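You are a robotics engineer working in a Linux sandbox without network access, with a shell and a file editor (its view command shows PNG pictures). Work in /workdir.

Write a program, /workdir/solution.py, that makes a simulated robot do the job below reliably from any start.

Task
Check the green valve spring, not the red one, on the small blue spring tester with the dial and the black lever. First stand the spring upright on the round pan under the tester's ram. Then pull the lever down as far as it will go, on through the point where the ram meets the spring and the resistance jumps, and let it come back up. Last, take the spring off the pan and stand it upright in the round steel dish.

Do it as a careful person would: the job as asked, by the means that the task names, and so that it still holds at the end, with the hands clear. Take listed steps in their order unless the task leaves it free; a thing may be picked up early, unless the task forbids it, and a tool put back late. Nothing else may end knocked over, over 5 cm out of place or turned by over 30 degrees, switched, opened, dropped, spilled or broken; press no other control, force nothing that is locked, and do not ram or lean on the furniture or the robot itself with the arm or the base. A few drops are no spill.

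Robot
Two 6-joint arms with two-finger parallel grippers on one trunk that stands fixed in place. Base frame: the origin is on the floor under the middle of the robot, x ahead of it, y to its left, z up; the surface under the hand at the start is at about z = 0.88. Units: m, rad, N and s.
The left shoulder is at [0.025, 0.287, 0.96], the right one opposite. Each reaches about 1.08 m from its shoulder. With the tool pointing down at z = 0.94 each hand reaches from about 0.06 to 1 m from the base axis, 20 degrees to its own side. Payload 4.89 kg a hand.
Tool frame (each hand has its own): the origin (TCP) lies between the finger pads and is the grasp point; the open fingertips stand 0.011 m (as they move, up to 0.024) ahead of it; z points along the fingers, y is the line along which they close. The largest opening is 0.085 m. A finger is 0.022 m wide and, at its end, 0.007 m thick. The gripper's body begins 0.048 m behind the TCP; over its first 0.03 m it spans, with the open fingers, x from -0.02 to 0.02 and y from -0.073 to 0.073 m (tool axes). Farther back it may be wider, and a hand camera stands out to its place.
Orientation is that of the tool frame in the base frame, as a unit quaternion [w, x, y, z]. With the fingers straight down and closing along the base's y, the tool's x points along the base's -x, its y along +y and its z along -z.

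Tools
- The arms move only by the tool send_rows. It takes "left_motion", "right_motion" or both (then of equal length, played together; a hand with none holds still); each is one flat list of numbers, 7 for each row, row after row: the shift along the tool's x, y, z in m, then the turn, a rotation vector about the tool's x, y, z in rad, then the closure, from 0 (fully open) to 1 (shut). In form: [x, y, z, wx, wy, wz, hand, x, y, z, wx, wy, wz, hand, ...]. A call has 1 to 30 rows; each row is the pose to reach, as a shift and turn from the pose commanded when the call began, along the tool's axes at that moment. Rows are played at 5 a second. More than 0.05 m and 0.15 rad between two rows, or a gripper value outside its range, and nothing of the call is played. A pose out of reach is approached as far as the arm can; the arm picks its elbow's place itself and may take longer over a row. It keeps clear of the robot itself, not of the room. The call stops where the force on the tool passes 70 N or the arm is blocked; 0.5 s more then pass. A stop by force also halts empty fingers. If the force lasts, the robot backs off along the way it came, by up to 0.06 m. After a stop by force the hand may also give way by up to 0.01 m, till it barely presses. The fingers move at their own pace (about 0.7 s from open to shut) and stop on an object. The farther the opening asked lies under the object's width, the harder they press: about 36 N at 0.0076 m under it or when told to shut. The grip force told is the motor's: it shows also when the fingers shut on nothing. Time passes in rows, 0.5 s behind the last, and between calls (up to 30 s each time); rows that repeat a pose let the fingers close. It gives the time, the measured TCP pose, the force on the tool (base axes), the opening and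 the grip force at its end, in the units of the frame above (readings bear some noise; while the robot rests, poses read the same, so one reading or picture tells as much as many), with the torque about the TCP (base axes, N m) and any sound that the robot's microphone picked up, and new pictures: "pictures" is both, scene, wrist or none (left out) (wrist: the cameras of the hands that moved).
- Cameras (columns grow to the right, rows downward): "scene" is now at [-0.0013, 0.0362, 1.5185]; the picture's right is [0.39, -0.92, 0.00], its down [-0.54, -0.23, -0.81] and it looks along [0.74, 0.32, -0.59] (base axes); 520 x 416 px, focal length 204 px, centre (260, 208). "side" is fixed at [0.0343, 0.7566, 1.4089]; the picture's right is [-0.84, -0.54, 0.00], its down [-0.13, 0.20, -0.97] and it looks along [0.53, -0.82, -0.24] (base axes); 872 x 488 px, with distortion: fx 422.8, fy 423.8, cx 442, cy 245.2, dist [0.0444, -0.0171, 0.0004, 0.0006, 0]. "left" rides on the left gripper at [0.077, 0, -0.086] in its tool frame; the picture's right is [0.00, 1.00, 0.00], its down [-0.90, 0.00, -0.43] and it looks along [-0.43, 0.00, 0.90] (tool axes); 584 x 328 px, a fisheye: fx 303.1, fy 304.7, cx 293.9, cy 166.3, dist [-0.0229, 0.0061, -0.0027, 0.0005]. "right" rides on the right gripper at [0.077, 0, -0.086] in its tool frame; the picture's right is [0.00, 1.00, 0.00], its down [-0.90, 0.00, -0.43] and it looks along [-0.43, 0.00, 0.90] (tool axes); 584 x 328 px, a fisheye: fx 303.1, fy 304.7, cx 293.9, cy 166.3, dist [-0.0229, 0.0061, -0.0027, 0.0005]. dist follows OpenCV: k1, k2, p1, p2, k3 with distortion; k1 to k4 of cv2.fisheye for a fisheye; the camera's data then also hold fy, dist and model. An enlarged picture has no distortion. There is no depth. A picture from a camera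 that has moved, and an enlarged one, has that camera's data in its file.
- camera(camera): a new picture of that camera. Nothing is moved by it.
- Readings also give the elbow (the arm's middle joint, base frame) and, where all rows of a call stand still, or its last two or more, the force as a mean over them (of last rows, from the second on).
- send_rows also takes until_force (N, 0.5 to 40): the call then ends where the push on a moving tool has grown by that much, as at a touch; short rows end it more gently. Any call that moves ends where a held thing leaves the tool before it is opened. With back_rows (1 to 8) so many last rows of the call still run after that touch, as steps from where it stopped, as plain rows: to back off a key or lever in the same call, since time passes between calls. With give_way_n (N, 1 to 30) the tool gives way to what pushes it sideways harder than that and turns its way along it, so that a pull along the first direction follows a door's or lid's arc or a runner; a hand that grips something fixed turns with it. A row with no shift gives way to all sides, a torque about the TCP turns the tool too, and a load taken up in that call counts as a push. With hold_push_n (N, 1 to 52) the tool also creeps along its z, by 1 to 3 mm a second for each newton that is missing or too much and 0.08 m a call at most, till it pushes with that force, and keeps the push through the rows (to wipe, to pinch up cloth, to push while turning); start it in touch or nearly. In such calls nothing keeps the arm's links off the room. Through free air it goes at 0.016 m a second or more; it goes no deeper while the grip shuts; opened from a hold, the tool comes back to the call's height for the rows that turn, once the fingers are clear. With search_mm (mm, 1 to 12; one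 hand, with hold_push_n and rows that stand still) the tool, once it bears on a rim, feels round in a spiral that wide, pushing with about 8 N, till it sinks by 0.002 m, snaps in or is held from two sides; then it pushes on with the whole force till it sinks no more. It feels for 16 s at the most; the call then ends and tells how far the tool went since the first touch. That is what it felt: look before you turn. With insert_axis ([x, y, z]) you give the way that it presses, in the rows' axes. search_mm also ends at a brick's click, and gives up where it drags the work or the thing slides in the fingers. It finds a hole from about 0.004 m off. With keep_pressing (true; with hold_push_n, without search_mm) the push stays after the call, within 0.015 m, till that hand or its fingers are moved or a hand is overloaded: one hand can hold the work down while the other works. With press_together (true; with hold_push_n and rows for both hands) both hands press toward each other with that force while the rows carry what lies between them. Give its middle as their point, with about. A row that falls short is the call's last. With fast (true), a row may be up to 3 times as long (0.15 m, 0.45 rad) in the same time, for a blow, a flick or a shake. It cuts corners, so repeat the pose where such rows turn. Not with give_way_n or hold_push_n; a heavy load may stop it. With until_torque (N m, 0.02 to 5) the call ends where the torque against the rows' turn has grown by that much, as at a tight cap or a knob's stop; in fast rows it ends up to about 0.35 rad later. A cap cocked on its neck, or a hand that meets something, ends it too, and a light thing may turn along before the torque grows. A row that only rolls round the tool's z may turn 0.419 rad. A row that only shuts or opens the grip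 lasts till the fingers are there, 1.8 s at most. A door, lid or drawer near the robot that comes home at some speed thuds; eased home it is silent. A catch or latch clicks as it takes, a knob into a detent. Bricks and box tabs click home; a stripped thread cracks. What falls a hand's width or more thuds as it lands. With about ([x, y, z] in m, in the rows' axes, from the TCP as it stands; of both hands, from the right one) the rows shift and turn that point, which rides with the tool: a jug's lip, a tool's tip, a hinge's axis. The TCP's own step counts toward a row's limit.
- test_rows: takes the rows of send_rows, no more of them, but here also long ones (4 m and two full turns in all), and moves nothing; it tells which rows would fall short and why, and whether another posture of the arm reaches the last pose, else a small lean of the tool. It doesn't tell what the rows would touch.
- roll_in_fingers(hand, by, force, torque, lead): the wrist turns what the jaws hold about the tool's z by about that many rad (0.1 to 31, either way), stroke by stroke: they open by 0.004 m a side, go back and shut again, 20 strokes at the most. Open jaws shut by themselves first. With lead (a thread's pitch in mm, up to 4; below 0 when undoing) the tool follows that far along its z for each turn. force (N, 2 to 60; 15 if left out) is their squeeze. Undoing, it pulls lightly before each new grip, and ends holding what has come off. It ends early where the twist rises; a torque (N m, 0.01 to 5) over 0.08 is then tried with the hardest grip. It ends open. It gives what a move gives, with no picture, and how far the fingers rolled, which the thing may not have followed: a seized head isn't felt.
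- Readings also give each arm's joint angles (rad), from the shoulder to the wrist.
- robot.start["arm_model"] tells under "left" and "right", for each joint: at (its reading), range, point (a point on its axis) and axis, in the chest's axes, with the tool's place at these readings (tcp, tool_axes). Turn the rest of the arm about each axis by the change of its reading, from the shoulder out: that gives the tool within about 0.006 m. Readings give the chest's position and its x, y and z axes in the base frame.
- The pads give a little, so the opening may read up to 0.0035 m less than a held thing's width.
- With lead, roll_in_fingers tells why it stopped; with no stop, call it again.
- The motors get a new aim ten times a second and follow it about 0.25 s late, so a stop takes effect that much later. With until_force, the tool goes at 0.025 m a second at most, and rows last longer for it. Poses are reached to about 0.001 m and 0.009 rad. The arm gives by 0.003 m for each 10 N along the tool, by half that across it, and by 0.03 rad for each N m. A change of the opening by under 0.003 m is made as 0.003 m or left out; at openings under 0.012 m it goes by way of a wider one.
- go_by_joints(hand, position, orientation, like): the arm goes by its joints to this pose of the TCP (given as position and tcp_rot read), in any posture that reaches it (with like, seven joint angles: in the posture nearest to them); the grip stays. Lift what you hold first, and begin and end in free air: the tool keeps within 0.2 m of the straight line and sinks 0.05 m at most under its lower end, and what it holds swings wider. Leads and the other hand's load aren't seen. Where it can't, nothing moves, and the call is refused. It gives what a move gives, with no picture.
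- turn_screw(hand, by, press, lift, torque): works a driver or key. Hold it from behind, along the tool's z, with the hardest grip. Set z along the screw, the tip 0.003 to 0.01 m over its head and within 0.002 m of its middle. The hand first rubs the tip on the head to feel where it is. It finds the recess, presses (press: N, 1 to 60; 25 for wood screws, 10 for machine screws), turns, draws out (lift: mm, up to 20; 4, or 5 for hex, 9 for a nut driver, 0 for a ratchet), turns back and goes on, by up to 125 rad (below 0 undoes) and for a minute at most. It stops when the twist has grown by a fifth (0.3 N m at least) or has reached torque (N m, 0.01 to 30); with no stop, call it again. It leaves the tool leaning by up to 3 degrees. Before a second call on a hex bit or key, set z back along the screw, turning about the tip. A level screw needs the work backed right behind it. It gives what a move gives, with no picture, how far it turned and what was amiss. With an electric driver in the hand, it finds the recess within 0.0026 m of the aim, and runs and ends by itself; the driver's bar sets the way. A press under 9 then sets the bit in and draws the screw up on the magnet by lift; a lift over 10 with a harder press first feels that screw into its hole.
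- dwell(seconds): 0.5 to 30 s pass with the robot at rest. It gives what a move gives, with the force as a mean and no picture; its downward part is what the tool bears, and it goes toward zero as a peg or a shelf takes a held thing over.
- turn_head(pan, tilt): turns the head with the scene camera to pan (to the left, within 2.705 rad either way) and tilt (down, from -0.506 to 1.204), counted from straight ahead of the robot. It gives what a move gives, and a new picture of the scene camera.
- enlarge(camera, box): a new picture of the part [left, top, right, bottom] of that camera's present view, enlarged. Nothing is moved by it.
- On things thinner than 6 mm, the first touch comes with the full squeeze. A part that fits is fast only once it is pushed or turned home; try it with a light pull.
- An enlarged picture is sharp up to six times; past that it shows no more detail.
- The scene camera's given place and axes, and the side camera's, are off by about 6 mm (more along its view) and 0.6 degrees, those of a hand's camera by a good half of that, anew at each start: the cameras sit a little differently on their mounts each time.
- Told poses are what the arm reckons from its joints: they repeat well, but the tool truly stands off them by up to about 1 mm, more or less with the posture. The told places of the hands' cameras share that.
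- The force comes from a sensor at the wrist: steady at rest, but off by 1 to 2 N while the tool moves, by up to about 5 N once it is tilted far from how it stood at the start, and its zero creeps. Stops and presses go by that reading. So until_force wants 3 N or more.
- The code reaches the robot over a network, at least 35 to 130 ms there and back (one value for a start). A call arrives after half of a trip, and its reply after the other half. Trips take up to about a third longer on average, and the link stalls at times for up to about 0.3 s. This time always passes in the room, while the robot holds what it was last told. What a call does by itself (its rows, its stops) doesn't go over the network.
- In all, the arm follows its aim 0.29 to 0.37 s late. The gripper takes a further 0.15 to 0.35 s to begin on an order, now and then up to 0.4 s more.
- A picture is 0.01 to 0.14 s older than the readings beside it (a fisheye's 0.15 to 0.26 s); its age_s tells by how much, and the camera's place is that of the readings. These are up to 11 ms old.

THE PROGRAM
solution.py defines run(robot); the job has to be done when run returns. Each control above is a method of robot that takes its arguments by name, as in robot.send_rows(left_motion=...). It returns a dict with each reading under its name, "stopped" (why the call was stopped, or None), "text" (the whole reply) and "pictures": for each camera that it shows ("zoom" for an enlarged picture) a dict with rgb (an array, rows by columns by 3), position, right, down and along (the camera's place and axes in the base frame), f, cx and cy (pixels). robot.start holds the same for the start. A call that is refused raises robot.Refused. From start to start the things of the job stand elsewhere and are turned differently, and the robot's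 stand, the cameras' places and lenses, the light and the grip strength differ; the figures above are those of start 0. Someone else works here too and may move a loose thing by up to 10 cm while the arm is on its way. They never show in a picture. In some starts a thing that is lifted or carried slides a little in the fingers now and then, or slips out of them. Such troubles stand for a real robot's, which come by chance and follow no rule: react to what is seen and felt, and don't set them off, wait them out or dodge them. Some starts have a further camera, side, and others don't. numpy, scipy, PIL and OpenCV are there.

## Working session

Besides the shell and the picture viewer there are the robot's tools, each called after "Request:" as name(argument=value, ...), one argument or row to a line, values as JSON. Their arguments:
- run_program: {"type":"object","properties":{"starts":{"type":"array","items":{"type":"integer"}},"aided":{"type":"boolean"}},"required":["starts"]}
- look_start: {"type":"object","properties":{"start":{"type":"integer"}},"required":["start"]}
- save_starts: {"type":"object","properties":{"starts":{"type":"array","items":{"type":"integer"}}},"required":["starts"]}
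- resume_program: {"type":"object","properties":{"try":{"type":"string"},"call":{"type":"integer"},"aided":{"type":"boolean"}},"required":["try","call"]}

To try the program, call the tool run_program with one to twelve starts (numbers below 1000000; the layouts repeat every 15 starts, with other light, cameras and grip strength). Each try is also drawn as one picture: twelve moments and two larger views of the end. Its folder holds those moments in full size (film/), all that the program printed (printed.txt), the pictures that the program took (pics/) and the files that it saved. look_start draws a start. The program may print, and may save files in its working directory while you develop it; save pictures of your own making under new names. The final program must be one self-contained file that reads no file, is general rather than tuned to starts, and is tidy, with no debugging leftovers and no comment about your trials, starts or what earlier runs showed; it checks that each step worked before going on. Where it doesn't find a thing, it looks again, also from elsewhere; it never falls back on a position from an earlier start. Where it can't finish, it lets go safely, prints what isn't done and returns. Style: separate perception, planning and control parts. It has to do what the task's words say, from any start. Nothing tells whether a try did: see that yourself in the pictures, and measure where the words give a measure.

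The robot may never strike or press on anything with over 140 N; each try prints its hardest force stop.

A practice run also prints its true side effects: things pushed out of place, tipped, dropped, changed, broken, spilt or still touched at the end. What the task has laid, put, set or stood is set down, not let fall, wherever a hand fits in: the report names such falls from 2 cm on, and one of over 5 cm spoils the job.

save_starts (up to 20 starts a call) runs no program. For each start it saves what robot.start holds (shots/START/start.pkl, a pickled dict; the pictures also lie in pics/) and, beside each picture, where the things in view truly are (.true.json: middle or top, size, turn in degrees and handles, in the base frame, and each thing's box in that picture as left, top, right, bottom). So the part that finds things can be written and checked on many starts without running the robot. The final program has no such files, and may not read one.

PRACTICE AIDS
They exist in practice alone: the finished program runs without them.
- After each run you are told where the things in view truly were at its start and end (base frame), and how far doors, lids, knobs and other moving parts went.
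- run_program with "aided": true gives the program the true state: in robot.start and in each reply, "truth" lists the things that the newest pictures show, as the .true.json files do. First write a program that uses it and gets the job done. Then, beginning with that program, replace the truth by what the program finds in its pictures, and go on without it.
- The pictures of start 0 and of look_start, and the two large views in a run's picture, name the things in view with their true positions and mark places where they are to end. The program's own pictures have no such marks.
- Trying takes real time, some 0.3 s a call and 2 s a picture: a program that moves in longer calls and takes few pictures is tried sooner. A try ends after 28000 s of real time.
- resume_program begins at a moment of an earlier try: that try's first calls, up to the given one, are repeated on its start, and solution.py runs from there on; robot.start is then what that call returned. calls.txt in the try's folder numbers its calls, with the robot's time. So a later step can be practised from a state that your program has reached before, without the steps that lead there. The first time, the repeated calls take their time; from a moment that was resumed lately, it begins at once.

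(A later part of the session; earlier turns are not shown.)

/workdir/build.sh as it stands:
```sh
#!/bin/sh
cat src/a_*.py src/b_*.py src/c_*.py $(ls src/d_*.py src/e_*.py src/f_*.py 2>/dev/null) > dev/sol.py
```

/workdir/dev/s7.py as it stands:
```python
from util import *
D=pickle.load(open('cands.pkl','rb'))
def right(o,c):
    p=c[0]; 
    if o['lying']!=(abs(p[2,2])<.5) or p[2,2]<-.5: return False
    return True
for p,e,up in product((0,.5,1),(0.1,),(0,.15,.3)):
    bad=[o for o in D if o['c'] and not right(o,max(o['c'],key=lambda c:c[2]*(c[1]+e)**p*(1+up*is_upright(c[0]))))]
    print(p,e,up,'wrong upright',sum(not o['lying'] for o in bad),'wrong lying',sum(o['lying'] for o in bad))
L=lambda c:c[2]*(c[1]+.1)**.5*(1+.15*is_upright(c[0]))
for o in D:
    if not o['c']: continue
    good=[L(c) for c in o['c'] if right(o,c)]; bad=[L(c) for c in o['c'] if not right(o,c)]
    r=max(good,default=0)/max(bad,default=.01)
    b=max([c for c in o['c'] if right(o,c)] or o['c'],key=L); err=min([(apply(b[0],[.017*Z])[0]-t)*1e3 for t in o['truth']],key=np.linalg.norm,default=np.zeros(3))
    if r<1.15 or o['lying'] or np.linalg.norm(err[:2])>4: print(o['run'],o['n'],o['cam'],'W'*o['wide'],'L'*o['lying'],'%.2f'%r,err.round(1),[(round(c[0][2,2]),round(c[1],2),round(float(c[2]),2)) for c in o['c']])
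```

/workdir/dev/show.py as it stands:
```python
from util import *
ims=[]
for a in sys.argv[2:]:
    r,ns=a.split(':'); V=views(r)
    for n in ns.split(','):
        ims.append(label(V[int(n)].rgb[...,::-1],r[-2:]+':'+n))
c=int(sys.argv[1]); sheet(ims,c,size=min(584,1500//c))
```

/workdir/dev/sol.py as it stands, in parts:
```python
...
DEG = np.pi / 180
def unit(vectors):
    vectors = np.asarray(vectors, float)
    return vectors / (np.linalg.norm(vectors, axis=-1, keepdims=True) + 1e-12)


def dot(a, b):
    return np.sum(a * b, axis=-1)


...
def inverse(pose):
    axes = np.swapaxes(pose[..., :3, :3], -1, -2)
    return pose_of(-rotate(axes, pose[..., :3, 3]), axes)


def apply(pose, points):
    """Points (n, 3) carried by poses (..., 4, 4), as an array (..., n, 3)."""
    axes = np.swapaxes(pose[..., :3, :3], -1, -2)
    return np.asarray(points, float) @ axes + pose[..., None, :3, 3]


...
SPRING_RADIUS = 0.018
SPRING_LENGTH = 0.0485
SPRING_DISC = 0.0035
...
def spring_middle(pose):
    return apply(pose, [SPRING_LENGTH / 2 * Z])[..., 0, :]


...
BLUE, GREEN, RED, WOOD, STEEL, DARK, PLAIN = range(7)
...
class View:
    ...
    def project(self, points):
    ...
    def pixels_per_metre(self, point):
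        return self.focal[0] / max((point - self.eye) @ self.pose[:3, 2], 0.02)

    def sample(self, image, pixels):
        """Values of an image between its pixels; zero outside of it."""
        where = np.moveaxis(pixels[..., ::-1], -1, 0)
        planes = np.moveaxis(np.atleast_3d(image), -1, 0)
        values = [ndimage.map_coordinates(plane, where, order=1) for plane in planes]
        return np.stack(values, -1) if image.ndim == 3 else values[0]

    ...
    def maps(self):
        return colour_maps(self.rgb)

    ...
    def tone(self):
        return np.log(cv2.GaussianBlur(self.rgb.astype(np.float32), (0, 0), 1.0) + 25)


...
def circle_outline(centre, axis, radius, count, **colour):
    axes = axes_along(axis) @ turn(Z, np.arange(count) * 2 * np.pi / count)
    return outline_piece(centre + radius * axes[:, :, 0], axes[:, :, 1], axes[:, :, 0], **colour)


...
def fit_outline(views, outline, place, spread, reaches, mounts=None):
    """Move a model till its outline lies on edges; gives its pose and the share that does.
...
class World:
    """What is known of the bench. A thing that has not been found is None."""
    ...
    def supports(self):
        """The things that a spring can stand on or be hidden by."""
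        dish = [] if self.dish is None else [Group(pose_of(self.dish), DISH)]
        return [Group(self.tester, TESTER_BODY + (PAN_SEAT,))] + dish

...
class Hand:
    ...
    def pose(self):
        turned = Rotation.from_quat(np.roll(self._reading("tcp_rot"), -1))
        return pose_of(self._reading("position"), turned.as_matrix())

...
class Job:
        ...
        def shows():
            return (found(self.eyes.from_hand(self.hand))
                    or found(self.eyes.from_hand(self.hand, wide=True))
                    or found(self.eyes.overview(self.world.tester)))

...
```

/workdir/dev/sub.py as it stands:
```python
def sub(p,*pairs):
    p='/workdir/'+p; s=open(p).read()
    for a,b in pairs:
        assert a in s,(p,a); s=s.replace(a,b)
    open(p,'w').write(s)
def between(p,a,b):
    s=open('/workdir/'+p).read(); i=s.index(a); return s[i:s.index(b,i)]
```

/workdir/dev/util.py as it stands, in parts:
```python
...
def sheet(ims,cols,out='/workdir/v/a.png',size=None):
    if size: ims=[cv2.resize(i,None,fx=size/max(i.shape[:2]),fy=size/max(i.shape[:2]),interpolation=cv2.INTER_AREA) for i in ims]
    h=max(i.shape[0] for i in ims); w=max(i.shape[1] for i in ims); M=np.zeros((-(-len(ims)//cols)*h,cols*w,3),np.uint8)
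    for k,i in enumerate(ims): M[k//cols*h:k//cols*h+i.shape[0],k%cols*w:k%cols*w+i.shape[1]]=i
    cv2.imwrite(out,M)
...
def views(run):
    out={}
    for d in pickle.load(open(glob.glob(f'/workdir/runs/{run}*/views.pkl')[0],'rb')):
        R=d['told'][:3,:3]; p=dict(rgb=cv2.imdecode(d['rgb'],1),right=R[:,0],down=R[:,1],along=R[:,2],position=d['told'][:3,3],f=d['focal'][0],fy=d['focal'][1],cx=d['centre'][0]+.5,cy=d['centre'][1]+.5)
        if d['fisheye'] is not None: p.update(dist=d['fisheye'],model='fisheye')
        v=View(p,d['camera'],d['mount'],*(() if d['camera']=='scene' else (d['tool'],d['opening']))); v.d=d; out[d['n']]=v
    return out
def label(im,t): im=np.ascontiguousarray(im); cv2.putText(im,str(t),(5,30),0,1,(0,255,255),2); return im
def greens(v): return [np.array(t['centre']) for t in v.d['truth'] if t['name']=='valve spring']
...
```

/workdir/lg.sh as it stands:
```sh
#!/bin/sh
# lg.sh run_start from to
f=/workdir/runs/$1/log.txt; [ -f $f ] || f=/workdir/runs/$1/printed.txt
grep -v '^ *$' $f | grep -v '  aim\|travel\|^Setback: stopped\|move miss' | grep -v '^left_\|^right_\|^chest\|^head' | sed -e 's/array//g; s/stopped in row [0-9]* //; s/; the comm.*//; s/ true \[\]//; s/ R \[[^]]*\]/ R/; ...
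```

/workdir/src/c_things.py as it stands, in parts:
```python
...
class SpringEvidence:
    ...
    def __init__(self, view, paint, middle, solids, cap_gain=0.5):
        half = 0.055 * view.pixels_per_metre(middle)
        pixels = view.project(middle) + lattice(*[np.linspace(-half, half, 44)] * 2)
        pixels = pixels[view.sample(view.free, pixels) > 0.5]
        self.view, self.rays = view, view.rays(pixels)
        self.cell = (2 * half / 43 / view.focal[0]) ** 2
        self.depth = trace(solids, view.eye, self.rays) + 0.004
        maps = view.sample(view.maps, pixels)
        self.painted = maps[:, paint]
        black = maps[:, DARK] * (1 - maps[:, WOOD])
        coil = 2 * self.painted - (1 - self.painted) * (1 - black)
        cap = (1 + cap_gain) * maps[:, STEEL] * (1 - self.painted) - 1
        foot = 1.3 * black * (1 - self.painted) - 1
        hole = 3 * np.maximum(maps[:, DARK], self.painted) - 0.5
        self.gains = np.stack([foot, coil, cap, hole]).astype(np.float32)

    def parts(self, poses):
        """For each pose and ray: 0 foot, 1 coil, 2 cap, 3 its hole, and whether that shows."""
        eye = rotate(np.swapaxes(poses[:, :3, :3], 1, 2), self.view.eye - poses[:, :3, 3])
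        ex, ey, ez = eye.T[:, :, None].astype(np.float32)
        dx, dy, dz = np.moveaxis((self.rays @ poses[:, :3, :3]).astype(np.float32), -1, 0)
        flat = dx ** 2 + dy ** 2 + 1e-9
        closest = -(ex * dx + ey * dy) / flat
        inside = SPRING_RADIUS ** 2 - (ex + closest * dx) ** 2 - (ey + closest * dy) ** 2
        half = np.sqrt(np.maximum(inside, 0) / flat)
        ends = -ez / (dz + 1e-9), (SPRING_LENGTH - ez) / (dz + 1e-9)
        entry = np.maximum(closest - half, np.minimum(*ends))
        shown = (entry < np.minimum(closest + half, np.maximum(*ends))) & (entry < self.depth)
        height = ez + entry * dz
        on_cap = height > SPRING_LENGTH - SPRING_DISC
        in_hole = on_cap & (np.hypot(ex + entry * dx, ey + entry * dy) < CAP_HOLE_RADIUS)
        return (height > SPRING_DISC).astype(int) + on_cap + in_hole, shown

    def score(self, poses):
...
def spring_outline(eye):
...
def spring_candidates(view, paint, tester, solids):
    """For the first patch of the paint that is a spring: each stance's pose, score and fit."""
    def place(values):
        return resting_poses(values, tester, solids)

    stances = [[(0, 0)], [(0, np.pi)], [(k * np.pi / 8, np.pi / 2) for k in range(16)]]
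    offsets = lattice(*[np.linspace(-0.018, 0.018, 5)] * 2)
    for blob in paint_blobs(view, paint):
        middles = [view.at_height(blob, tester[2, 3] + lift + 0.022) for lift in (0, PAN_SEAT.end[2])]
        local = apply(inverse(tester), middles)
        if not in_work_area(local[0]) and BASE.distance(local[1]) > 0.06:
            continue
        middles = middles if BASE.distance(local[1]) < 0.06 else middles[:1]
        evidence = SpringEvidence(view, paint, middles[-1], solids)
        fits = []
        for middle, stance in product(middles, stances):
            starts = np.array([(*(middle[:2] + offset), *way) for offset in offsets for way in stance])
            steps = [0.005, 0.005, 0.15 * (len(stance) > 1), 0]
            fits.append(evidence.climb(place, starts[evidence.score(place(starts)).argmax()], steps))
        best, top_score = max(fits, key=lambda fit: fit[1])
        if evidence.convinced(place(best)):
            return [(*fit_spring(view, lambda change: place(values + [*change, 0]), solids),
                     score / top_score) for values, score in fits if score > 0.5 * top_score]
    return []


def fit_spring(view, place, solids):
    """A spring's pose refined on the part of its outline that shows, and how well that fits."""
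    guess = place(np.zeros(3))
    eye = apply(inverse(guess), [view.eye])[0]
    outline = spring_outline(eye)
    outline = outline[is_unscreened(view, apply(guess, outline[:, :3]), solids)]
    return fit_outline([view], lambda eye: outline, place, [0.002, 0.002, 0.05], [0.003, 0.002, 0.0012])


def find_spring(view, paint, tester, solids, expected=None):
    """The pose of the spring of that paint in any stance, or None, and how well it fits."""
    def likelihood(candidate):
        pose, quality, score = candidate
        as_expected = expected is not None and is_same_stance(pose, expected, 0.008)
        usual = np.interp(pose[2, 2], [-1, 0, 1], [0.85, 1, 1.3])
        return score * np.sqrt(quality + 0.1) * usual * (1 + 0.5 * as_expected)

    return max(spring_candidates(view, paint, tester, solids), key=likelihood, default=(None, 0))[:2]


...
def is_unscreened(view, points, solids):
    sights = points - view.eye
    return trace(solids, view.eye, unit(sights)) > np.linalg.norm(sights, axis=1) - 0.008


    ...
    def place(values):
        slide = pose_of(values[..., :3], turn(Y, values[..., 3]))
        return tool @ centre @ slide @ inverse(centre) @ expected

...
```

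```bash
cd /workdir/dev && python3 -c "
from util import *
V=views('016_start17'); print([n for n in V if n<75])"; python3 show.py 4 016_start17:36,40,43,45,51,53,55,57 2>&1 | tail -1
```

```text
[2, 3, 8, 9, 10, 12, 13, 14, 16, 17, 18, 20, 21, 22, 25, 27, 30, 35, 37, 39, 42, 44, 48, 50, 52, 56, 58, 61, 66, 69, 72]
KeyError: 36
```

```bash
cd /workdir/dev && python3 show.py 4 016_start17:37,39,42,44,48,50,56,58; sed -n 44,62p ../runs/016_start17/calls.txt | cut -c1-200
```

```text
44 64.2 s enlarge
45 67.2 s send_rows
46 70.0 s send_rows
47 72.0 s send_rows
48 72.0 s enlarge
49 73.9 s send_rows
50 74.0 s enlarge
51 77.0 s send_rows
52 77.0 s enlarge
53 83.3 s send_rows
54 84.7 s go_by_joints
55 89.4 s send_rows
56 89.4 s enlarge
57 92.4 s send_rows
58 92.5 s enlarge
59 95.4 s send_rows
60 98.2 s send_rows
61 98.3 s enlarge
62 101.2 s send_rows
```

View /workdir/v/a.png

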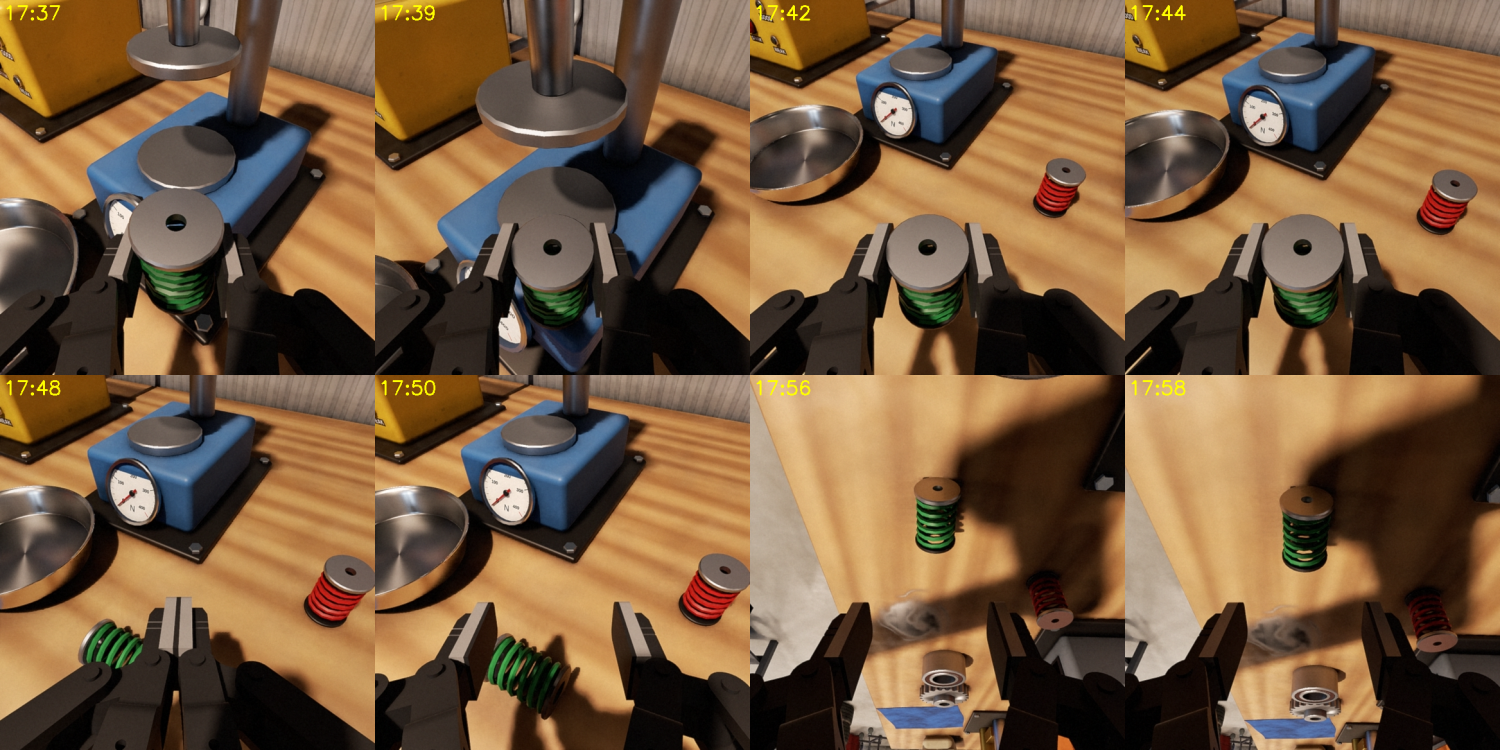

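```bash
cd /workdir && ./lg.sh 016_start11 14 90 150; python3 - <<'E'
import json,glob
print(open(glob.glob('/workdir/shots/1/pics/*scene.true.json')[0]).read()[:900])
E
ls runs/016_start11; nproc
```

```text
[ 27 38.2] right G (([0.678, 0.13 , 0.899]), 1) R D
[ 28 41.7] transfer 1.7s ('at [0.676 0.131 0.916] z [ 0.4 -0.14 -0.91] y [-0.34 -0.94 0. ] open 56 worth 4.3 q5 1.9', False)
[ 33 57.1] right G -
[ 33 57.1] by outline True
[ 35 60.2] right G -
[ 35 60.2] by outline True
[ 38 64.3] right G (([0.677, 0.13 , 0.899]), 1)
[ 39 67.5] clasp True 0.0344 33.0 F [0.2 0.4 0.1]
[ 41 68.4] STOP the held thing left the tool
[ 44 74.9] right G -
[ 45 74.9] right G - R
[ 46 74.9] scene G (([0.661, 0.14 , 0.899]), 1) R D
[ 46 74.9] transfer 0.8s None
A place to look from was left out: a move was refused: it found no way there; nothing moved
[ 66 109.8] pads [-1.2459 0.2365 2.5502] 0.93
[ 66 109.8] scene G - R D
[ 66 109.8] scene G - R D
[ 66 109.8] scene G - R D
[ 66 109.8] left G (([0.661, 0.14 , 0.898]), 1) R
[ 66 109.8] left G (([0.662, 0.14 , 0.898]), 1) R D
[ 66 109.8] left G -
[ 66 109.8] survey True left tester [ 0.7551 -0.0496 0.8814] yaw -0.02 mount [-0.0014 0.0002 0.0024 -0.0012 -0.0041 -0.0054]
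[ 67 109.8] left G -
[ 68 109.8] left G -
[ 69 109.8] scene G - R
[ 71 119.3] left G (([0.662, 0.141, 0.898]), 1) R D
[ 71 119.3] transfer 1.4s ('at [0.662 0.141 0.915] z [-0. 0. -1.] y [0.34 0.94 0. ] open 56 worth 2.2 q5 1.6', False)
[ 77 136.2] left G (([0.664, 0.14 , 0.898]), 1) D
[ 79 139.8] left G (([0.664, 0.139, 0.898]), 1) D
[ 82 144.3] left G (([0.665, 0.139, 0.898]), 1)
[ 83 146.6] clasp True 0.0359 32.6 F [ 0.2 0. -0.2]
[ 86 149.8] STOP the held thing left the tool
[ 88 153.9] left G (([0.739, 0.087, 0.899]), 0) D
[ 92 166.3] left G (([0.724, 0.081, 0.899]), 0)
[ 92 166.3] transfer 3.4s ('at [0.731 0.085 0.913] z [ 0.04 -0.17 -0.98] y [-0.97 -0.22 -0. ] open 70 worth 6.1 q5 1.4', False)
[ 97 183.2] left G (([0.73 , 0.081, 0.899]), 0)
[ 97 183.2] transfer 2.9s ('at [0.737 0.085 0.913] z [ 0.04 -0.17 -0.98] y [-0.98 -0.22 -0. ] open 70 worth 14.0 q5 1.4', False)
[ 99 187.9] left G (([0.73 , 0.081, 0.899]), 0)
[101 191.4] left G (([0.728, 0.079, 0.899]), 0)
[104 196.4] left G (([0.73 , 0.078, 0.899]), 0)
[105 200.9] clasp True 0.0369 30.7 F [-0.1 -0.3 3.1]
[109 206.3] left G -
[109 206.3] HELD NOT SEEN
[109 206.3] grip True c [ 1.7 7.2 13.3] pitch -0.0 w 0.0369
[109 206.3] unload 0.3s at [ 0.557 -0.03 0.913] z [-0. -0. -1.] y [ 0.5 0.87 -0. ] open 70 worth 14.5 q5 1.6
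[112 214.5] left G - R
[112 214.5] grip False c [-20.1 7.2 34.4] pitch -180.0 w 0.0369
[112 214.5] unload 0.3s at [ 0.538 -0.019 0.934] z [-0. -0. -1.] y [ 0.5 0.87 -0. ] open 70 worth 17.9 q5 1.6
[114 217.3] left G - R
[114 217.3] grip True c [-20. 7.2 38.3] pitch 0.0 w 0.0369
[116 221.1] left G - R
[116 221.1] grip True c [-19.5 7.2 36.6] pitch 0.0 w 0.0369
[119 231.0] feel False left 0.0 F [-0.2 0. -0.9] T [ 0.01 -0.03 0.02]
Setback: the spring met nothing to stand on
[123 236.6] left G - R
[123 236.6] grip True c [-20.2 7.2 35.6] pitch 0.0 w 0.0369
[123 236.6] unload 0.7s at [ 0.518 -0.019 0.935] z [-0. -0. -1.] y [ 0.5 0.87 -0. ] open 70 worth 17.9 q5 1.6
[125 240.0] left G - R
[125 240.0] grip True c [-19.5 7.2 38.2] pitch 0.0 w 0.0369
[127 243.4] left G -
[127 243.4] grip True c [-18.7 7.2 37.1] pitch 180.0 w 0.0369
[130 252.7] feel False left 0.4 F [-0.2 0.4 -0.8] T [-0.05 -0.02 0.01]
Setback: the spring met nothing to stand on
[134 258.4] left G -
[134 258.4] grip True c [-18.1 7.2 36.1] pitch 0.0 w 0.0369
[134 258.4] unload 0.6s at [ 0.499 -0.02 0.936] z [-0. -0. -1.] y [ 0.5 0.87 -0. ] open 70 worth 17.9 q5 1.6
[136 261.2] left G -
[136 261.2] grip True c [-16.8 7.2 34.3] pitch -0.0 w 0.0369
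[138 264.0] left G -
[138 264.0] grip True c [-15.8 7.2 32.5] pitch -180.0 w 0.0369
[141 273.2] feel False left -0.5 F [-0.4 -0.1 -0.8] T [ 0.03 -0.05 0.01]
Setback: the spring met nothing to stand on
[145 278.9] left G -
[145 278.9] grip True c [-15.1 7.2 30.9] pitch 180.0 w 0.0369
[145 278.9] unload 0.5s at [ 0.482 -0.022 0.93 ] z [-0. -0. -1.] y [ 0.5 0.87 -0. ] open 70 worth 17.8 q5 1.6
[147 281.4] left G -
[147 281.4] grip True c [-14.1 7.2 30.1] pitch -0.0 w 0.0369
{"time_s": 0.0, "things": [{"name": "valve spring", "centre": [0.624, -0.144, 0.897], "size": [0.036, 0.034, 0.034], "yaw": -59.0, "tilt": 0, "foot_top_z": [0.88, 0.914], "box": [294, 244, 306, 260]}, {"name": "spring tester pan", "top": [0.755, -0.05, 0.965], "size": [0.044, 0.044], "yaw": -90.0}, {"name": "spring tester lever", "centre": [0.696, -0.096, 1.235], "handles": [[0.677, -0.096, 1.262]], "moves": "turns", "axis": [0.0, -1.0, 0.0], "pivot": [0.77, -0.096, 1.13], "now": -0.0, "shut_open": [0.0, 75.0], "box": [282, 119, 301, 169]}, {"name": "parts dish", "top": [0.587, 0.121, 0.894], "size": [0.094, 0.094], "yaw": 27.0}]}
calls.txt
film
film.png
pics
printed.txt
solution.py
views.pkl
2
```

```bash
cd /workdir && cat dev/sub.py && python3 - <<'E'
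import sys; sys.path.insert(0,'dev')
from sub import *
sub('src/c_things.py',
('''        foot = 1.3 * black * (1 - self.painted) - 1
        hole = 3 * np.maximum(maps[:, DARK], self.painted) - 0.5
        self.gains = np.stack([foot, coil, cap, hole]).astype(np.float32)
''','''        mirror = 0.1 * maps[:, STEEL] - 2 * self.painted - 0.3 * black
        foot = 1.3 * black * (1 - self.painted) - 1
        hole = 3 * np.maximum(maps[:, DARK], self.painted) - 0.5
        self.gains = np.stack([foot, coil, cap, hole, mirror]).astype(np.float32)
'''),
('''        """For each pose and ray: 0 foot, 1 coil, 2 cap, 3 its hole, and whether that shows."""
''','''        """For each pose and ray, the part that it meets and whether that shows.

        0 is the foot, 1 the coil, 2 the cap, 3 its hole, 4 a cap that mirrors the bench.
        """
'''),
('''        return (height > SPRING_DISC).astype(int) + on_cap + in_hole, shown
''','''        parts = (height > SPRING_DISC).astype(int) + on_cap + in_hole
        return np.where(on_cap & (poses[:, 2, 2:3] < 0.5), 4, parts), shown
'''))
E
./build.sh && cd dev && cat > s6.py <<'E'
from util import *
from multiprocessing import Pool
LY={'014_start5':143,'011_start3':33,'011_start5':120,'016_start16':101,'016_start17':48,'016_start11':88}
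TR={'016_start16':[(101,(0.606,-0.114))],'016_start17':[(48,(0.555,-0.168)),(61,(0.475,-0.110))],'016_start11':[(88,(.730,.079))]}
def one(run):
    out=[]; V=views(run)
    for n,v in V.items():
        d=v.d
        if d['held'] is not None or d['tester'] is None or not np.any(d['mount']): continue
        if run=='016_start11' and n>104: continue
        if run in('016_start16','016_start17') and n>LY[run]+50: continue
        w=World(d['tester'],dish=d['dish']); t=time.time(); c=spring_candidates(v,GREEN,w.tester,w.supports())
        tr=greens(v)+[np.array([*p,.898]) for k,p in TR.get(run,[]) if n>=k][-1:]
        out.append(dict(run=run,n=n,cam=v.camera,wide=d['wide'],c=c,truth=tr,lying=n>=LY.get(run,1e9),t=time.time()-t))
    return out
runs=sorted(os.path.basename(os.path.dirname(f)) for f in glob.glob('/workdir/runs/*/views.pkl'))
runs=[r for r in runs if r[:3] not in('012','013') and (len(sys.argv)<2 or r in LY)]
out=sum(Pool(2).map(one,runs,1),[])
pickle.dump(out,open('cands.pkl','wb')); print(len(out),np.mean([o['t'] for o in out]))
E
time OMP_NUM_THREADS=1 python3 s6.py && python3 s7.py | cut -c1-150
```

```text
def sub(p,*pairs):
    p='/workdir/'+p; s=open(p).read()
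    for a,b in pairs:
        assert a in s,(p,a); s=s.replace(a,b)
    open(p,'w').write(s)
def between(p,a,b):
    s=open('/workdir/'+p).read(); i=s.index(a); return s[i:s.index(b,i)]
520 0.6030723191224612
0 0.1 0 wrong upright 12 wrong lying 1
0 0.1 0.15 wrong upright 2 wrong lying 1
0 0.1 0.3 wrong upright 2 wrong lying 4
0.5 0.1 0 wrong upright 33 wrong lying 0
0.5 0.1 0.15 wrong upright 10 wrong lying 0
0.5 0.1 0.3 wrong upright 3 wrong lying 1
1 0.1 0 wrong upright 44 wrong lying 1
1 0.1 0.15 wrong upright 22 wrong lying 1
1 0.1 0.3 wrong upright 11 wrong lying 1
011_start0 85 left   1.69 [0.8 4.2 1.8] [(1, 0.77, 1.0), (-1, 0.82, 0.66), (0, 0.34, 0.8)]
011_start3 34 right  L 2.14 [  5.6 -11.9   3.2] [(1, 0.4, 0.56), (-1, 0.66, 0.56), (0, 0.97, 1.0)]
011_start3 39 right  L 82.59 [-2.7  2.9  3.2] [(0, 0.58, 1.0)]
011_start5 114 scene   0.00 [-4.2 -0.8  3.2] [(0, 0.85, 1.0)]
014_start3 94 right   0.78 [-27.2   1.    1.5] [(1, 0.15, 1.0), (-1, 1.0, 0.99), (0, 0.47, 0.86), (1, 0.5, 0.91), (-1, 1.0, 0.99), (0, 0.32, 0.83)]
014_start3 117 right   1.11 [0.5 0.2 1.5] [(1, 0.38, 0.63), (-1, 1.0, 0.6), (1, 0.79, 1.0), (-1, 0.97, 0.95), (0, 0.47, 0.92)]
014_start3 126 right   0.86 [-0.2 -0.1  1.5] [(1, 0.58, 0.95), (-1, 1.0, 1.0), (0, 0.0, 0.85), (1, 0.47, 0.98), (-1, 1.0, 0.99), (0, 0.52, 0.87)]
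014_start3 133 right   1.11 [ 0.5 -0.2  1.5] [(1, 0.64, 0.85), (-1, 1.0, 0.85), (0, 0.26, 0.67), (1, 0.76, 1.0), (-1, 0.95, 0.94), (0, 0.32, 0.87)]
014_start5 95 left   1.09 [-0.2 -0.1  2.4] [(1, 0.8, 1.0), (-1, 1.0, 0.98), (0, 0.43, 0.86), (1, 0.84, 1.0), (-1, 1.0, 0.98), (0, 0.52, 0.86)]
014_start5 104 left   1.14 [-1.6 -0.7  2.4] [(1, 0.8, 1.0), (-1, 0.95, 0.96), (0, 0.23, 0.74), (1, 0.84, 1.0), (-1, 0.95, 0.96), (0, 0.32, 0.89)]
014_start5 111 scene   1.25 [-4.8 -0.5  2.4] [(1, 0.7, 1.0), (-1, 0.89, 0.81), (0, 0.62, 0.97)]
014_start5 120 left   0.99 [-1.2 -0.3  2.4] [(1, 0.72, 1.0), (-1, 1.0, 1.0), (0, 0.0, 0.86), (1, 0.72, 1.0), (-1, 0.95, 1.0), (0, 0.6, 0.89)]
014_start5 128 left   1.09 [-0.3 -0.2  2.4] [(1, 0.87, 1.0), (-1, 1.0, 0.99), (0, 0.25, 0.79), (1, 0.87, 1.0), (-1, 1.0, 0.99), (0, 0.29, 0.93)]
014_start5 130 left   1.10 [-0.7  0.7  2.4] [(1, 0.88, 1.0), (-1, 1.0, 0.99), (0, 0.14, 0.77), (1, 0.88, 1.0), (-1, 1.0, 0.98), (0, 0.29, 0.94)]
014_start5 132 left   1.09 [-1.2  0.3  2.4] [(1, 0.82, 0.88), (-1, 0.96, 0.83), (0, 0.22, 0.66), (1, 0.79, 1.0), (-1, 1.0, 0.95), (0, 0.37, 0.91)]
014_start5 137 left   0.98 [-0.8  0.8  2.4] [(1, 0.7, 0.99), (-1, 0.97, 1.0), (0, 0.24, 0.85), (1, 0.7, 0.99), (-1, 0.98, 1.0), (0, 0.29, 0.91)]
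014_start5 145 scene  L 1.71 [ 0.8 -2.   3.4] [(1, 0.59, 0.51), (0, 0.58, 1.0)]
014_start5 150 left  L 71.82 [-6.3 -2.2  3.4] [(0, 0.41, 1.0), (0, 0.44, 0.98)]
014_start5 155 left  L 89.21 [ 2.4 -1.9  3.4] [(0, 0.7, 1.0), (0, 0.7, 1.0)]
014_start5 159 left  L 2.21 [1.3 0.2 3.4] [(1, 0.29, 0.53), (0, 0.6, 1.0)]
014_start5 161 left  L 1.17 [12.5  3.   3.4] [(-1, 0.26, 1.0), (0, 0.47, 0.93)]
014_start6 96 right   1.12 [ 0.1 -1.6  3. ] [(1, 0.69, 0.98), (-1, 0.91, 0.92), (0, 0.2, 0.77), (1, 0.74, 1.0), (-1, 0.91, 0.94), (0, 0.3, 0.92)]
014_start6 100 right   1.06 [ 1.4 -2.9  3. ] [(1, 0.68, 0.96), (-1, 0.97, 0.93), (0, 0.21, 0.78), (1, 0.69, 1.0), (-1, 0.91, 0.96), (0, 0.25, 0.91)]
014_start6 104 right   1.14 [ 0.8 -2.6  3. ] [(1, 0.79, 0.96), (-1, 0.91, 0.94), (0, 0.27, 0.8), (1, 0.77, 1.0), (-1, 0.81, 0.96), (0, 0.25, 0.9)]
014_start6 112 right   1.06 [ 0.  -1.7  3. ] [(1, 0.71, 1.0), (-1, 0.88, 0.96), (0, 0.28, 0.77), (1, 0.71, 1.0), (-1, 0.91, 0.96), (0, 0.32, 0.93)]
014_start6 120 right   1.13 [ 0.4 -1.9  3. ] [(1, 0.76, 1.0), (-1, 0.85, 0.96), (0, 0.28, 0.78), (1, 0.68, 1.0), (-1, 0.86, 0.96), (0, 0.31, 0.93)]
014_start7 114 right   1.09 [-0.5 -0.   1.6] [(1, 0.75, 0.98), (-1, 0.87, 0.96), (0, 0.35, 0.77), (1, 0.74, 1.0), (-1, 0.89, 0.97), (0, 0.27, 0.97)]
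014_start7 118 right   1.13 [-1.2  0.3  1.6] [(1, 0.84, 1.0), (-1, 0.91, 0.98), (0, 0.41, 0.82), (1, 0.84, 0.99), (-1, 0.91, 0.98), (0, 0.38, 0.97)]
014_start7 121 right   1.08 [-0.9  0.3  1.6] [(1, 0.85, 0.99), (-1, 1.0, 1.0), (0, 0.51, 0.79), (1, 0.89, 0.98), (-1, 1.0, 0.98), (0, 0.71, 0.93)]
014_start7 133 right   1.04 [-0.1 -0.3  1.6] [(1, 0.59, 0.63), (-1, 0.91, 0.55), (0, 0.24, 0.58), (1, 0.67, 1.0), (-1, 0.97, 0.94), (0, 0.33, 0.94)]
014_start7 137 right   1.01 [-0.3 -0.2  1.6] [(1, 0.59, 0.65), (-1, 0.92, 0.61), (0, 0.23, 0.61), (1, 0.65, 1.0), (-1, 0.99, 0.94), (0, 0.18, 0.87)]
014_start7 145 scene   1.29 [-6.2  1.2  1.6] [(1, 0.8, 1.0), (-1, 0.96, 0.82), (0, 0.45, 0.95)]
015_start13 160 right   1.04 [-1.1  0.2  1.3] [(1, 0.77, 1.0), (-1, 1.0, 0.99), (0, 0.77, 0.97), (1, 0.79, 1.0), (-1, 1.0, 0.99), (0, 0.58, 0.89)]
015_start5 86 left   1.53 [-4.1  1.8  2.4] [(1, 0.82, 1.0), (-1, 0.82, 0.75), (0, 0.39, 0.78)]
015_start5 95 left   1.08 [-1.4 -0.   2.4] [(1, 0.68, 1.0), (-1, 0.92, 0.97), (0, 0.39, 0.85), (1, 0.75, 0.99), (-1, 0.91, 0.97), (0, 0.36, 0.82)]
015_start7 95 right   1.02 [-0.7  0.4  1.7] [(1, 0.76, 1.0), (-1, 1.0, 0.99), (0, 0.84, 0.96), (1, 0.58, 1.0), (-1, 0.95, 0.99), (0, 0.3, 0.92)]
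015_start8 94 right   1.02 [-0.3 -0.4  3.7] [(1, 0.75, 0.99), (-1, 0.96, 1.0), (0, 0.43, 0.78), (1, 0.74, 0.98), (-1, 0.96, 1.0), (0, 0.2, 0.75)]
016_start10 94 right   0.96 [0. 0. 0.] [(1, 0.62, 0.75), (-1, 0.95, 0.74), (0, 0.0, 0.97), (1, 0.56, 0.75), (-1, 0.95, 0.74), (0, 0.0, 1.0)]
016_start11 88 left  L 84.92 [8.8 8.6 1.4] [(0, 0.62, 1.0)]
016_start11 92 left  L 83.21 [5.7 7.6 1.4] [(0, 0.59, 1.0)]
016_start11 97 left  L 93.78 [0.5 2.1 1.4] [(0, 0.78, 1.0)]
016_start11 99 left  L 96.61 [-0.   1.9  1.4] [(0, 0.83, 1.0)]
016_start11 101 left  L 2.06 [-2.1  0.1  1.4] [(0, 0.71, 1.0), (1, 0.2, 0.7), (0, 0.33, 0.76)]
016_start11 104 left  L 1.67 [-4.5 -0.2  1.4] [(0, 0.56, 1.0), (1, 0.15, 0.84), (0, 0.34, 0.81)]
016_start12 118 right   0.93 [0. 0. 0.] [(1, 0.61, 0.99), (-1, 0.9, 1.0), (0, 0.46, 0.85), (1, 0.64, 0.98), (-1, 1.0, 1.0), (0, 0.51, 0.92)]
016_start14 98 right   0.96 [0. 0. 0.] [(1, 0.61, 1.0), (-1, 0.92, 0.99), (0, 0.45, 0.98), (1, 0.61, 1.0), (-1, 0.93, 0.99), (0, 0.84, 0.99)]
016_start15 95 left   1.09 [0. 0. 0.] [(1, 0.83, 1.0), (-1, 0.79, 0.99), (0, 0.77, 0.96), (1, 0.79, 1.0), (-1, 1.0, 0.97), (0, 0.77, 0.96)]
016_start16 95 right   1.04 [0. 0. 0.] [(1, 0.75, 0.95), (-1, 0.95, 0.95), (0, 0.61, 1.0), (1, 0.67, 0.96), (-1, 0.93, 0.95), (0, 0.48, 0.99)]
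016_start16 105 right  L 87.52 [-5.3  1.4  2.3] [(0, 0.67, 1.0)]
016_start16 107 right  L 68.27 [ -2.4 -16.2   2.3] [(0, 0.37, 1.0)]
016_start16 112 right  L 93.20 [ 1.  -4.4  2.3] [(0, 0.77, 1.0)]
016_start16 115 right  L 96.66 [ 2.  -3.4  2.3] [(0, 0.83, 1.0)]
016_start16 118 right  L 85.95 [ 1.8 -7.2  2.3] [(0, 0.64, 1.0)]
016_start16 121 right  L 98.00 [ 1.7 -2.9  2.3] [(0, 0.86, 1.0)]
016_start16 124 right  L 88.65 [ 2.1 -6.4  2.3] [(0, 0.69, 1.0)]
016_start16 127 right  L 95.36 [ 1.9 -3.2  2.3] [(0, 0.81, 1.0)]
016_start16 130 right  L 88.15 [ 2.1 -6.1  2.3] [(0, 0.68, 1.0)]
016_start16 133 right  L 100.97 [ 1.5 -2.8  2.3] [(0, 0.92, 1.0)]
016_start16 136 right  L 90.74 [ 0.7 -4.9  2.3] [(0, 0.72, 1.0)]
016_start16 139 right  L 93.70 [ 1.9 -2.6  2.3] [(0, 0.78, 1.0)]
016_start16 142 right  L 85.51 [ 1.1 -6.   2.3] [(0, 0.63, 1.0)]
016_start16 145 right  L 99.83 [ 2.1 -2.8  2.3] [(0, 0.9, 1.0)]
016_start16 148 right  L 88.17 [ 2.6 -4.8  2.3] [(0, 0.68, 1.0)]
016_start16 151 right  L 96.91 [ 1.9 -2.7  2.3] [(0, 0.84, 1.0)]
016_start17 50 right  L 94.47 [-5.1  9.8  3.3] [(0, 0.79, 1.0)]
016_start17 52 right  L 73.82 [-3.7 -1.7  3.3] [(0, 0.44, 1.0)]
016_start17 56 right  L 87.34 [-0.1 -0.   3.3] [(0, 0.66, 1.0)]
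016_start17 58 right  L 96.79 [-0.2  0.4  3.3] [(0, 0.84, 1.0)]
016_start17 61 right  L 1.00 [-2.8 -7.7  3.3] [(1, 0.61, 0.87), (-1, 0.87, 0.9), (0, 0.69, 1.0)]
016_start17 66 right  L 86.86 [ 3.4 -5.   3.3] [(0, 0.65, 1.0)]
016_start17 69 right  L 1.96 [ 5.6 -3.4  3.3] [(1, 0.23, 0.74), (0, 0.81, 1.0)]
016_start17 72 right  L 86.60 [ 4.7 -4.   3.3] [(0, 0.65, 1.0)]
016_start17 75 right  L 2.08 [ 4.7 -2.9  3.3] [(1, 0.19, 0.74), (0, 0.82, 1.0)]
016_start17 78 right  L 56.37 [ 1.7 -4.8  3.3] [(0, 0.22, 1.0)]
016_start17 81 right  L 1.98 [ 4.6 -3.   3.3] [(1, 0.2, 0.75), (0, 0.77, 1.0)]
016_start17 84 right  L 58.89 [ 2.  -0.3  3.3] [(0, 0.25, 1.0)]
016_start17 87 right  L 1.85 [ 4.8 -3.1  3.3] [(1, 0.21, 0.8), (0, 0.78, 1.0)]
016_start17 90 right  L 55.69 [ 1.5 -4.2  3.3] [(0, 0.21, 1.0)]
016_start17 93 right  L 2.06 [ 5.2 -2.9  3.3] [(1, 0.18, 0.76), (0, 0.82, 1.0)]
016_start17 96 right  L 88.89 [ 5.  -3.9  3.3] [(0, 0.69, 1.0)]
016_start19 94 right   0.98 [0. 0. 0.] [(1, 0.62, 0.99), (-1, 0.88, 0.99), (0, 0.0, 0.95), (1, 0.62, 0.99), (-1, 0.76, 1.0), (0, 0.0, 1.0)]
016_start9 91 right   0.90 [0. 0. 0.] [(1, 0.53, 0.95), (-1, 0.91, 0.96), (0, 0.0, 0.93), (1, 0.52, 0.95), (-1, 0.91, 0.96), (0, 0.6, 1.0)]
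real	2m41.215s
user	5m13.671s
sys	0m5.086s
```

```bash
cd /workdir && sed -i 's/on_cap & (poses\[:, 2, 2:3\] < 0.5)/on_cap \& (np.abs(poses[:, 2, 2:3]) < 0.5)/' src/c_things.py && ./build.sh && cd dev && cat > s9.py <<'E'
from util import *
ims=[]
for a in sys.argv[1:]:
    r,ns=a.split(':'); V=views(r)
    for n in ns.split(','):
        v=V[int(n)]; w=World(v.d['tester'],dish=v.d['dish']); p,q=find_spring(v,GREEN,w.tester,w.supports())
        if p is None: ims.append(label(v.rgb[...,::-1],'none')); continue
        c=v.project(spring_middle(p)); h=.05*v.pixels_per_metre(p[:3,3]); k=150/h
        M=np.array([[k,0,150-k*c[0]],[0,k,150-k*c[1]]]); im=cv2.warpAffine(v.rgb[...,::-1],M,(300,300),flags=cv2.INTER_CUBIC)
        o=spring_outline(apply(inverse(p),[v.eye])[0])
        for u in v.project(apply(p,o[:,:3])): cv2.circle(im,tuple(((M@[*u,1])*16).astype(int)),20,(255,255,0),-1,cv2.LINE_AA,4)
        ims.append(label(im,'%s:%s %.2f'%(r[-2:],n,q)))
        print(r,n,spring_middle(p),'head %.0f'%(np.arctan2(p[1,2],p[0,2])/DEG),round(p[2,2]),'q %.2f'%q)
sheet(ims,5)
E
python3 s9.py 016_start16:105,107,112,115,118 016_start17:50,52,66,78,84 016_start11:88,92,101,104 014_start5:161
```

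```text
016_start16 105 [ 0.601  -0.1199  0.9003] head -88 0 q 0.67
016_start16 107 [ 0.6036 -0.1229  0.9003] head 90 0 q 0.37
016_start16 112 [ 0.6079 -0.1256  0.9003] head -83 0 q 0.77
016_start16 115 [ 0.6085 -0.1246  0.9003] head -86 0 q 0.83
016_start16 118 [ 0.6084 -0.1284  0.9003] head -85 0 q 0.64
016_start17 50 [ 0.5499 -0.1654  0.9013] head -89 0 q 0.79
016_start17 52 [ 0.5508 -0.1625  0.9013] head 93 0 q 0.44
016_start17 66 [ 0.4838 -0.1198  0.9013] head -41 0 q 0.65
016_start17 78 [ 0.4757 -0.1219  0.9013] head -98 0 q 0.22
016_start17 84 [ 0.4755 -0.1174  0.9013] head -102 0 q 0.25
016_start11 88 [0.7318 0.0858 0.8994] head -166 0 q 0.62
016_start11 92 [0.7285 0.0853 0.8994] head -170 0 q 0.59
016_start11 101 [0.735  0.0807 0.8994] head 13 0 q 0.71
016_start11 104 [0.7326 0.0803 0.8994] head 12 0 q 0.56
014_start5 161 [0.7003 0.213  0.9004] head -173 0 q 0.47
```

View /workdir/v/a.png

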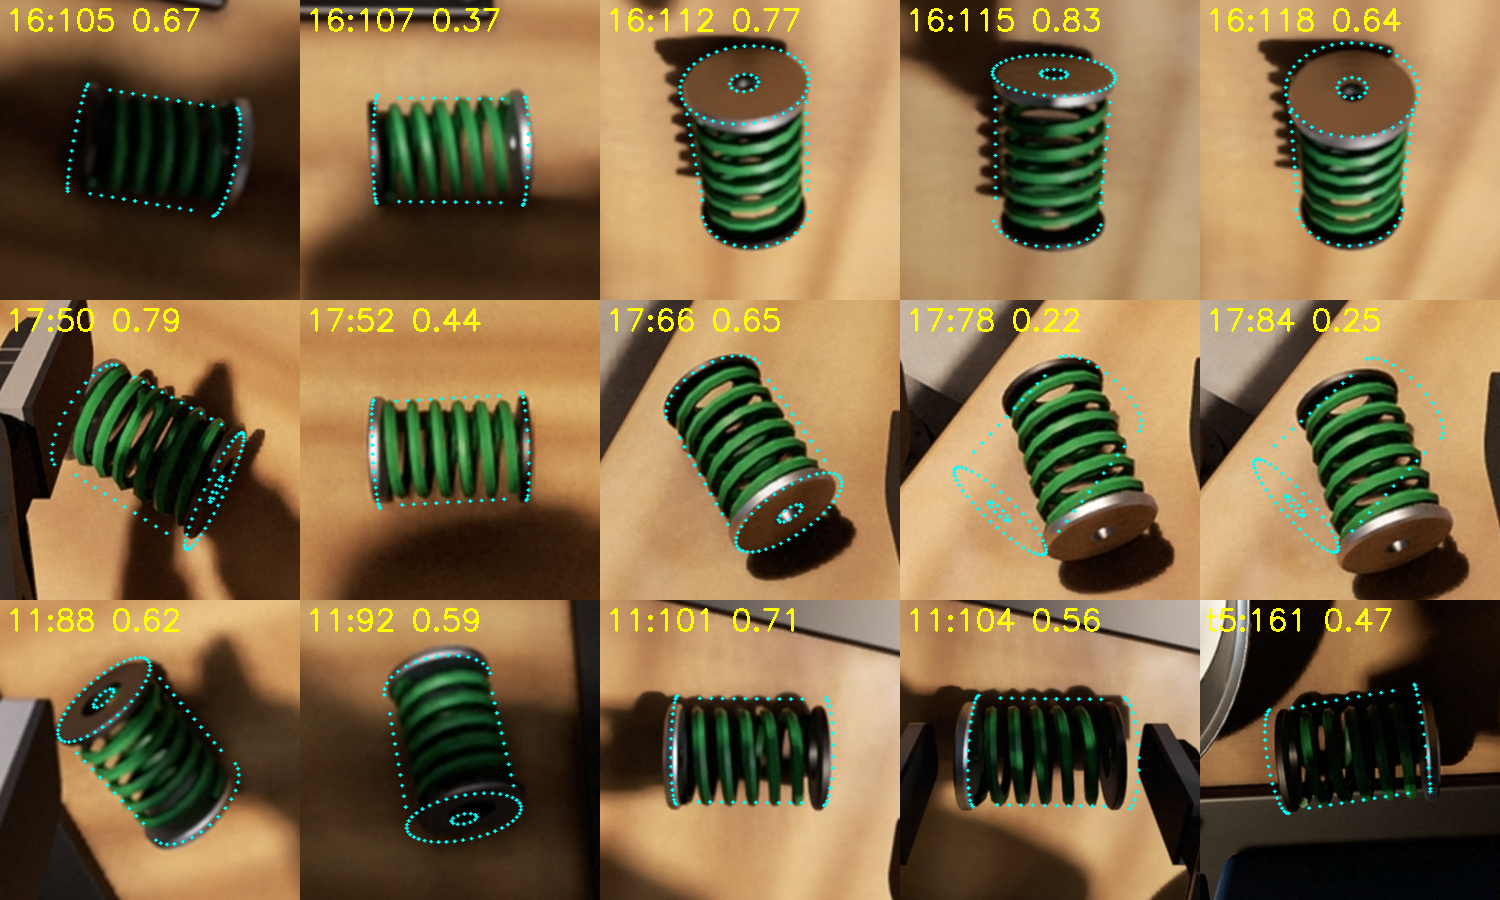

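```bash
cd /workdir && grep -h "feel True" runs/01[456]*/printed.txt | sed 's/.*left //; s/ F.*//' | sort -n | tr '\n' ' '; python3 - <<'E'
import sys; sys.path.insert(0,'dev')
from sub import *
sub('src/c_things.py',
('''        mirror = 0.1 * maps[:, STEEL] - 2 * self.painted - 0.3 * black
''','''        mirror = 0.2 * (1 - maps[:, WOOD]) - 0.1 - 2 * self.painted
'''),
('''        0 is the foot, 1 the coil, 2 the cap, 3 its hole, 4 a cap that mirrors the bench.
''','''        0 is the foot, 1 the coil, 2 the cap, 3 its hole, and 4 either end of a lying
        spring, which may mirror the bench.
'''),
('''        return np.where(on_cap & (np.abs(poses[:, 2, 2:3]) < 0.5), 4, parts), shown
''','''        return np.where((parts != 1) & (np.abs(poses[:, 2, 2:3]) < 0.5), 4, parts), shown
'''),
('''    stances = [[(0, 0)], [(0, np.pi)], [(k * np.pi / 8, np.pi / 2) for k in range(16)]]
''','''    stances = [[(0, 0)], [(0, np.pi)]]
    stances += [[(heading + change, np.pi / 2) for change in (-0.26, 0, 0.26)]
                for heading in np.arange(4) * np.pi / 4]
'''),
('''            return [(*fit_spring(view, lambda change: place(values + [*change, 0]), solids),
                     score / top_score) for values, score in fits if score > 0.5 * top_score]
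''','''            return [(*fit_spring(view, place, with_cap_right(view, place, values), solids),
                     score / top_score) for values, score in fits if score > 0.5 * top_score]
'''),
(between('src/c_things.py','def fit_spring(','def find_spring('),
'''def rim_shine(view, spring):
    """How bright the steel rim of the cap would have to be for a spring in that pose."""
    rings = np.vstack([circle_outline(height * Z, Z, SPRING_RADIUS, 40)
                       for height in SPRING_LENGTH + np.linspace(-0.006, 0.002, 7)])
    facing = dot(rings[:, 6:9], unit(apply(inverse(spring), [view.eye]) - rings[:, :3])) > 0.1
    pixels = view.project(apply(spring, rings[facing, :3]))
    shine = view.sample(np.exp(view.tone[..., 2]) * (1 - view.maps[..., WOOD]) * view.free, pixels)
    return np.percentile(shine, 90) if facing.any() else 0.0


def with_cap_right(view, place, values):
    """Of a lying spring's values and those turned end for end, the ones that fit its rims."""
    if abs(place(values)[2, 2]) > 0.5:
        return values
    return max((values, values + [0, 0, np.pi, 0]), key=lambda each: rim_shine(view, place(each)))


def fit_spring(view, place, values, solids):
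    """A spring's pose refined on the part of its outline that shows, and how well that fits."""
    guess = place(values)
    outline = spring_outline(apply(inverse(guess), [view.eye])[0])
    outline = outline[is_unscreened(view, apply(guess, outline[:, :3]), solids)]
    return fit_outline([view], lambda eye: outline, lambda change: place(values + [*change, 0]),
                       [0.002, 0.002, 0.05], [0.003, 0.002, 0.0012])


'''))
E
./build.sh && cd dev && python3 s9.py 016_start16:105,107,112,115,118 016_start17:50,52,66,78,84 016_start11:88,92,101,104 014_start5:161,150,155,159,145 011_start3:34
```

```text
8.8 8.9 9.0 10.0 10.1 10.1 10.3 10.4 10.4 10.4 10.5 10.5 10.6 10.9 11.4 11.5 11.5 11.7 12.0 12.0 12.0 12.1 12.2 12.2 12.2 12.4 12.4 12.6 12.7 13.6 13.8 016_start16 105 [ 0.6018 -0.1241  0.9003] head -89 0 q 0.66
016_start16 107 [ 0.6035 -0.1231  0.9003] head -88 0 q 0.66
016_start16 112 [ 0.6079 -0.1256  0.9003] head -83 0 q 0.77
016_start16 115 [ 0.6084 -0.1243  0.9003] head -85 0 q 0.87
016_start16 118 [ 0.6085 -0.126   0.9003] head -85 0 q 0.71
016_start17 50 [ 0.5503 -0.1637  0.9013] head 93 0 q 0.63
016_start17 52 [ 0.5498 -0.1621  0.9013] head 94 0 q 0.58
016_start17 66 [ 0.4838 -0.1197  0.9013] head -41 0 q 0.65
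016_start17 78 [ 0.4845 -0.1192  0.9013] head -40 0 q 0.65
016_start17 84 [ 0.4853 -0.119   0.9013] head -41 0 q 0.69
016_start11 88 [0.7311 0.0858 0.8994] head 14 0 q 0.56
016_start11 92 [0.7279 0.0836 0.8994] head 11 0 q 0.47
016_start11 101 [0.735  0.0807 0.8994] head 12 0 q 0.71
016_start11 104 [0.7327 0.0801 0.8994] head 11 0 q 0.59
014_start5 161 [0.7023 0.2139 0.9004] head 178 0 q 0.69
014_start5 150 [0.6961 0.2091 0.9004] head 4 0 q 0.49
014_start5 155 [0.7045 0.209  0.9004] head -4 0 q 0.71
014_start5 159 [0.7025 0.2134 0.9004] head -179 0 q 0.73
014_start5 145 [0.6901 0.209  0.9004] head 1 0 q 0.81
011_start3 34 [ 0.7052 -0.2833  0.9002] head 130 0 q 0.95
```

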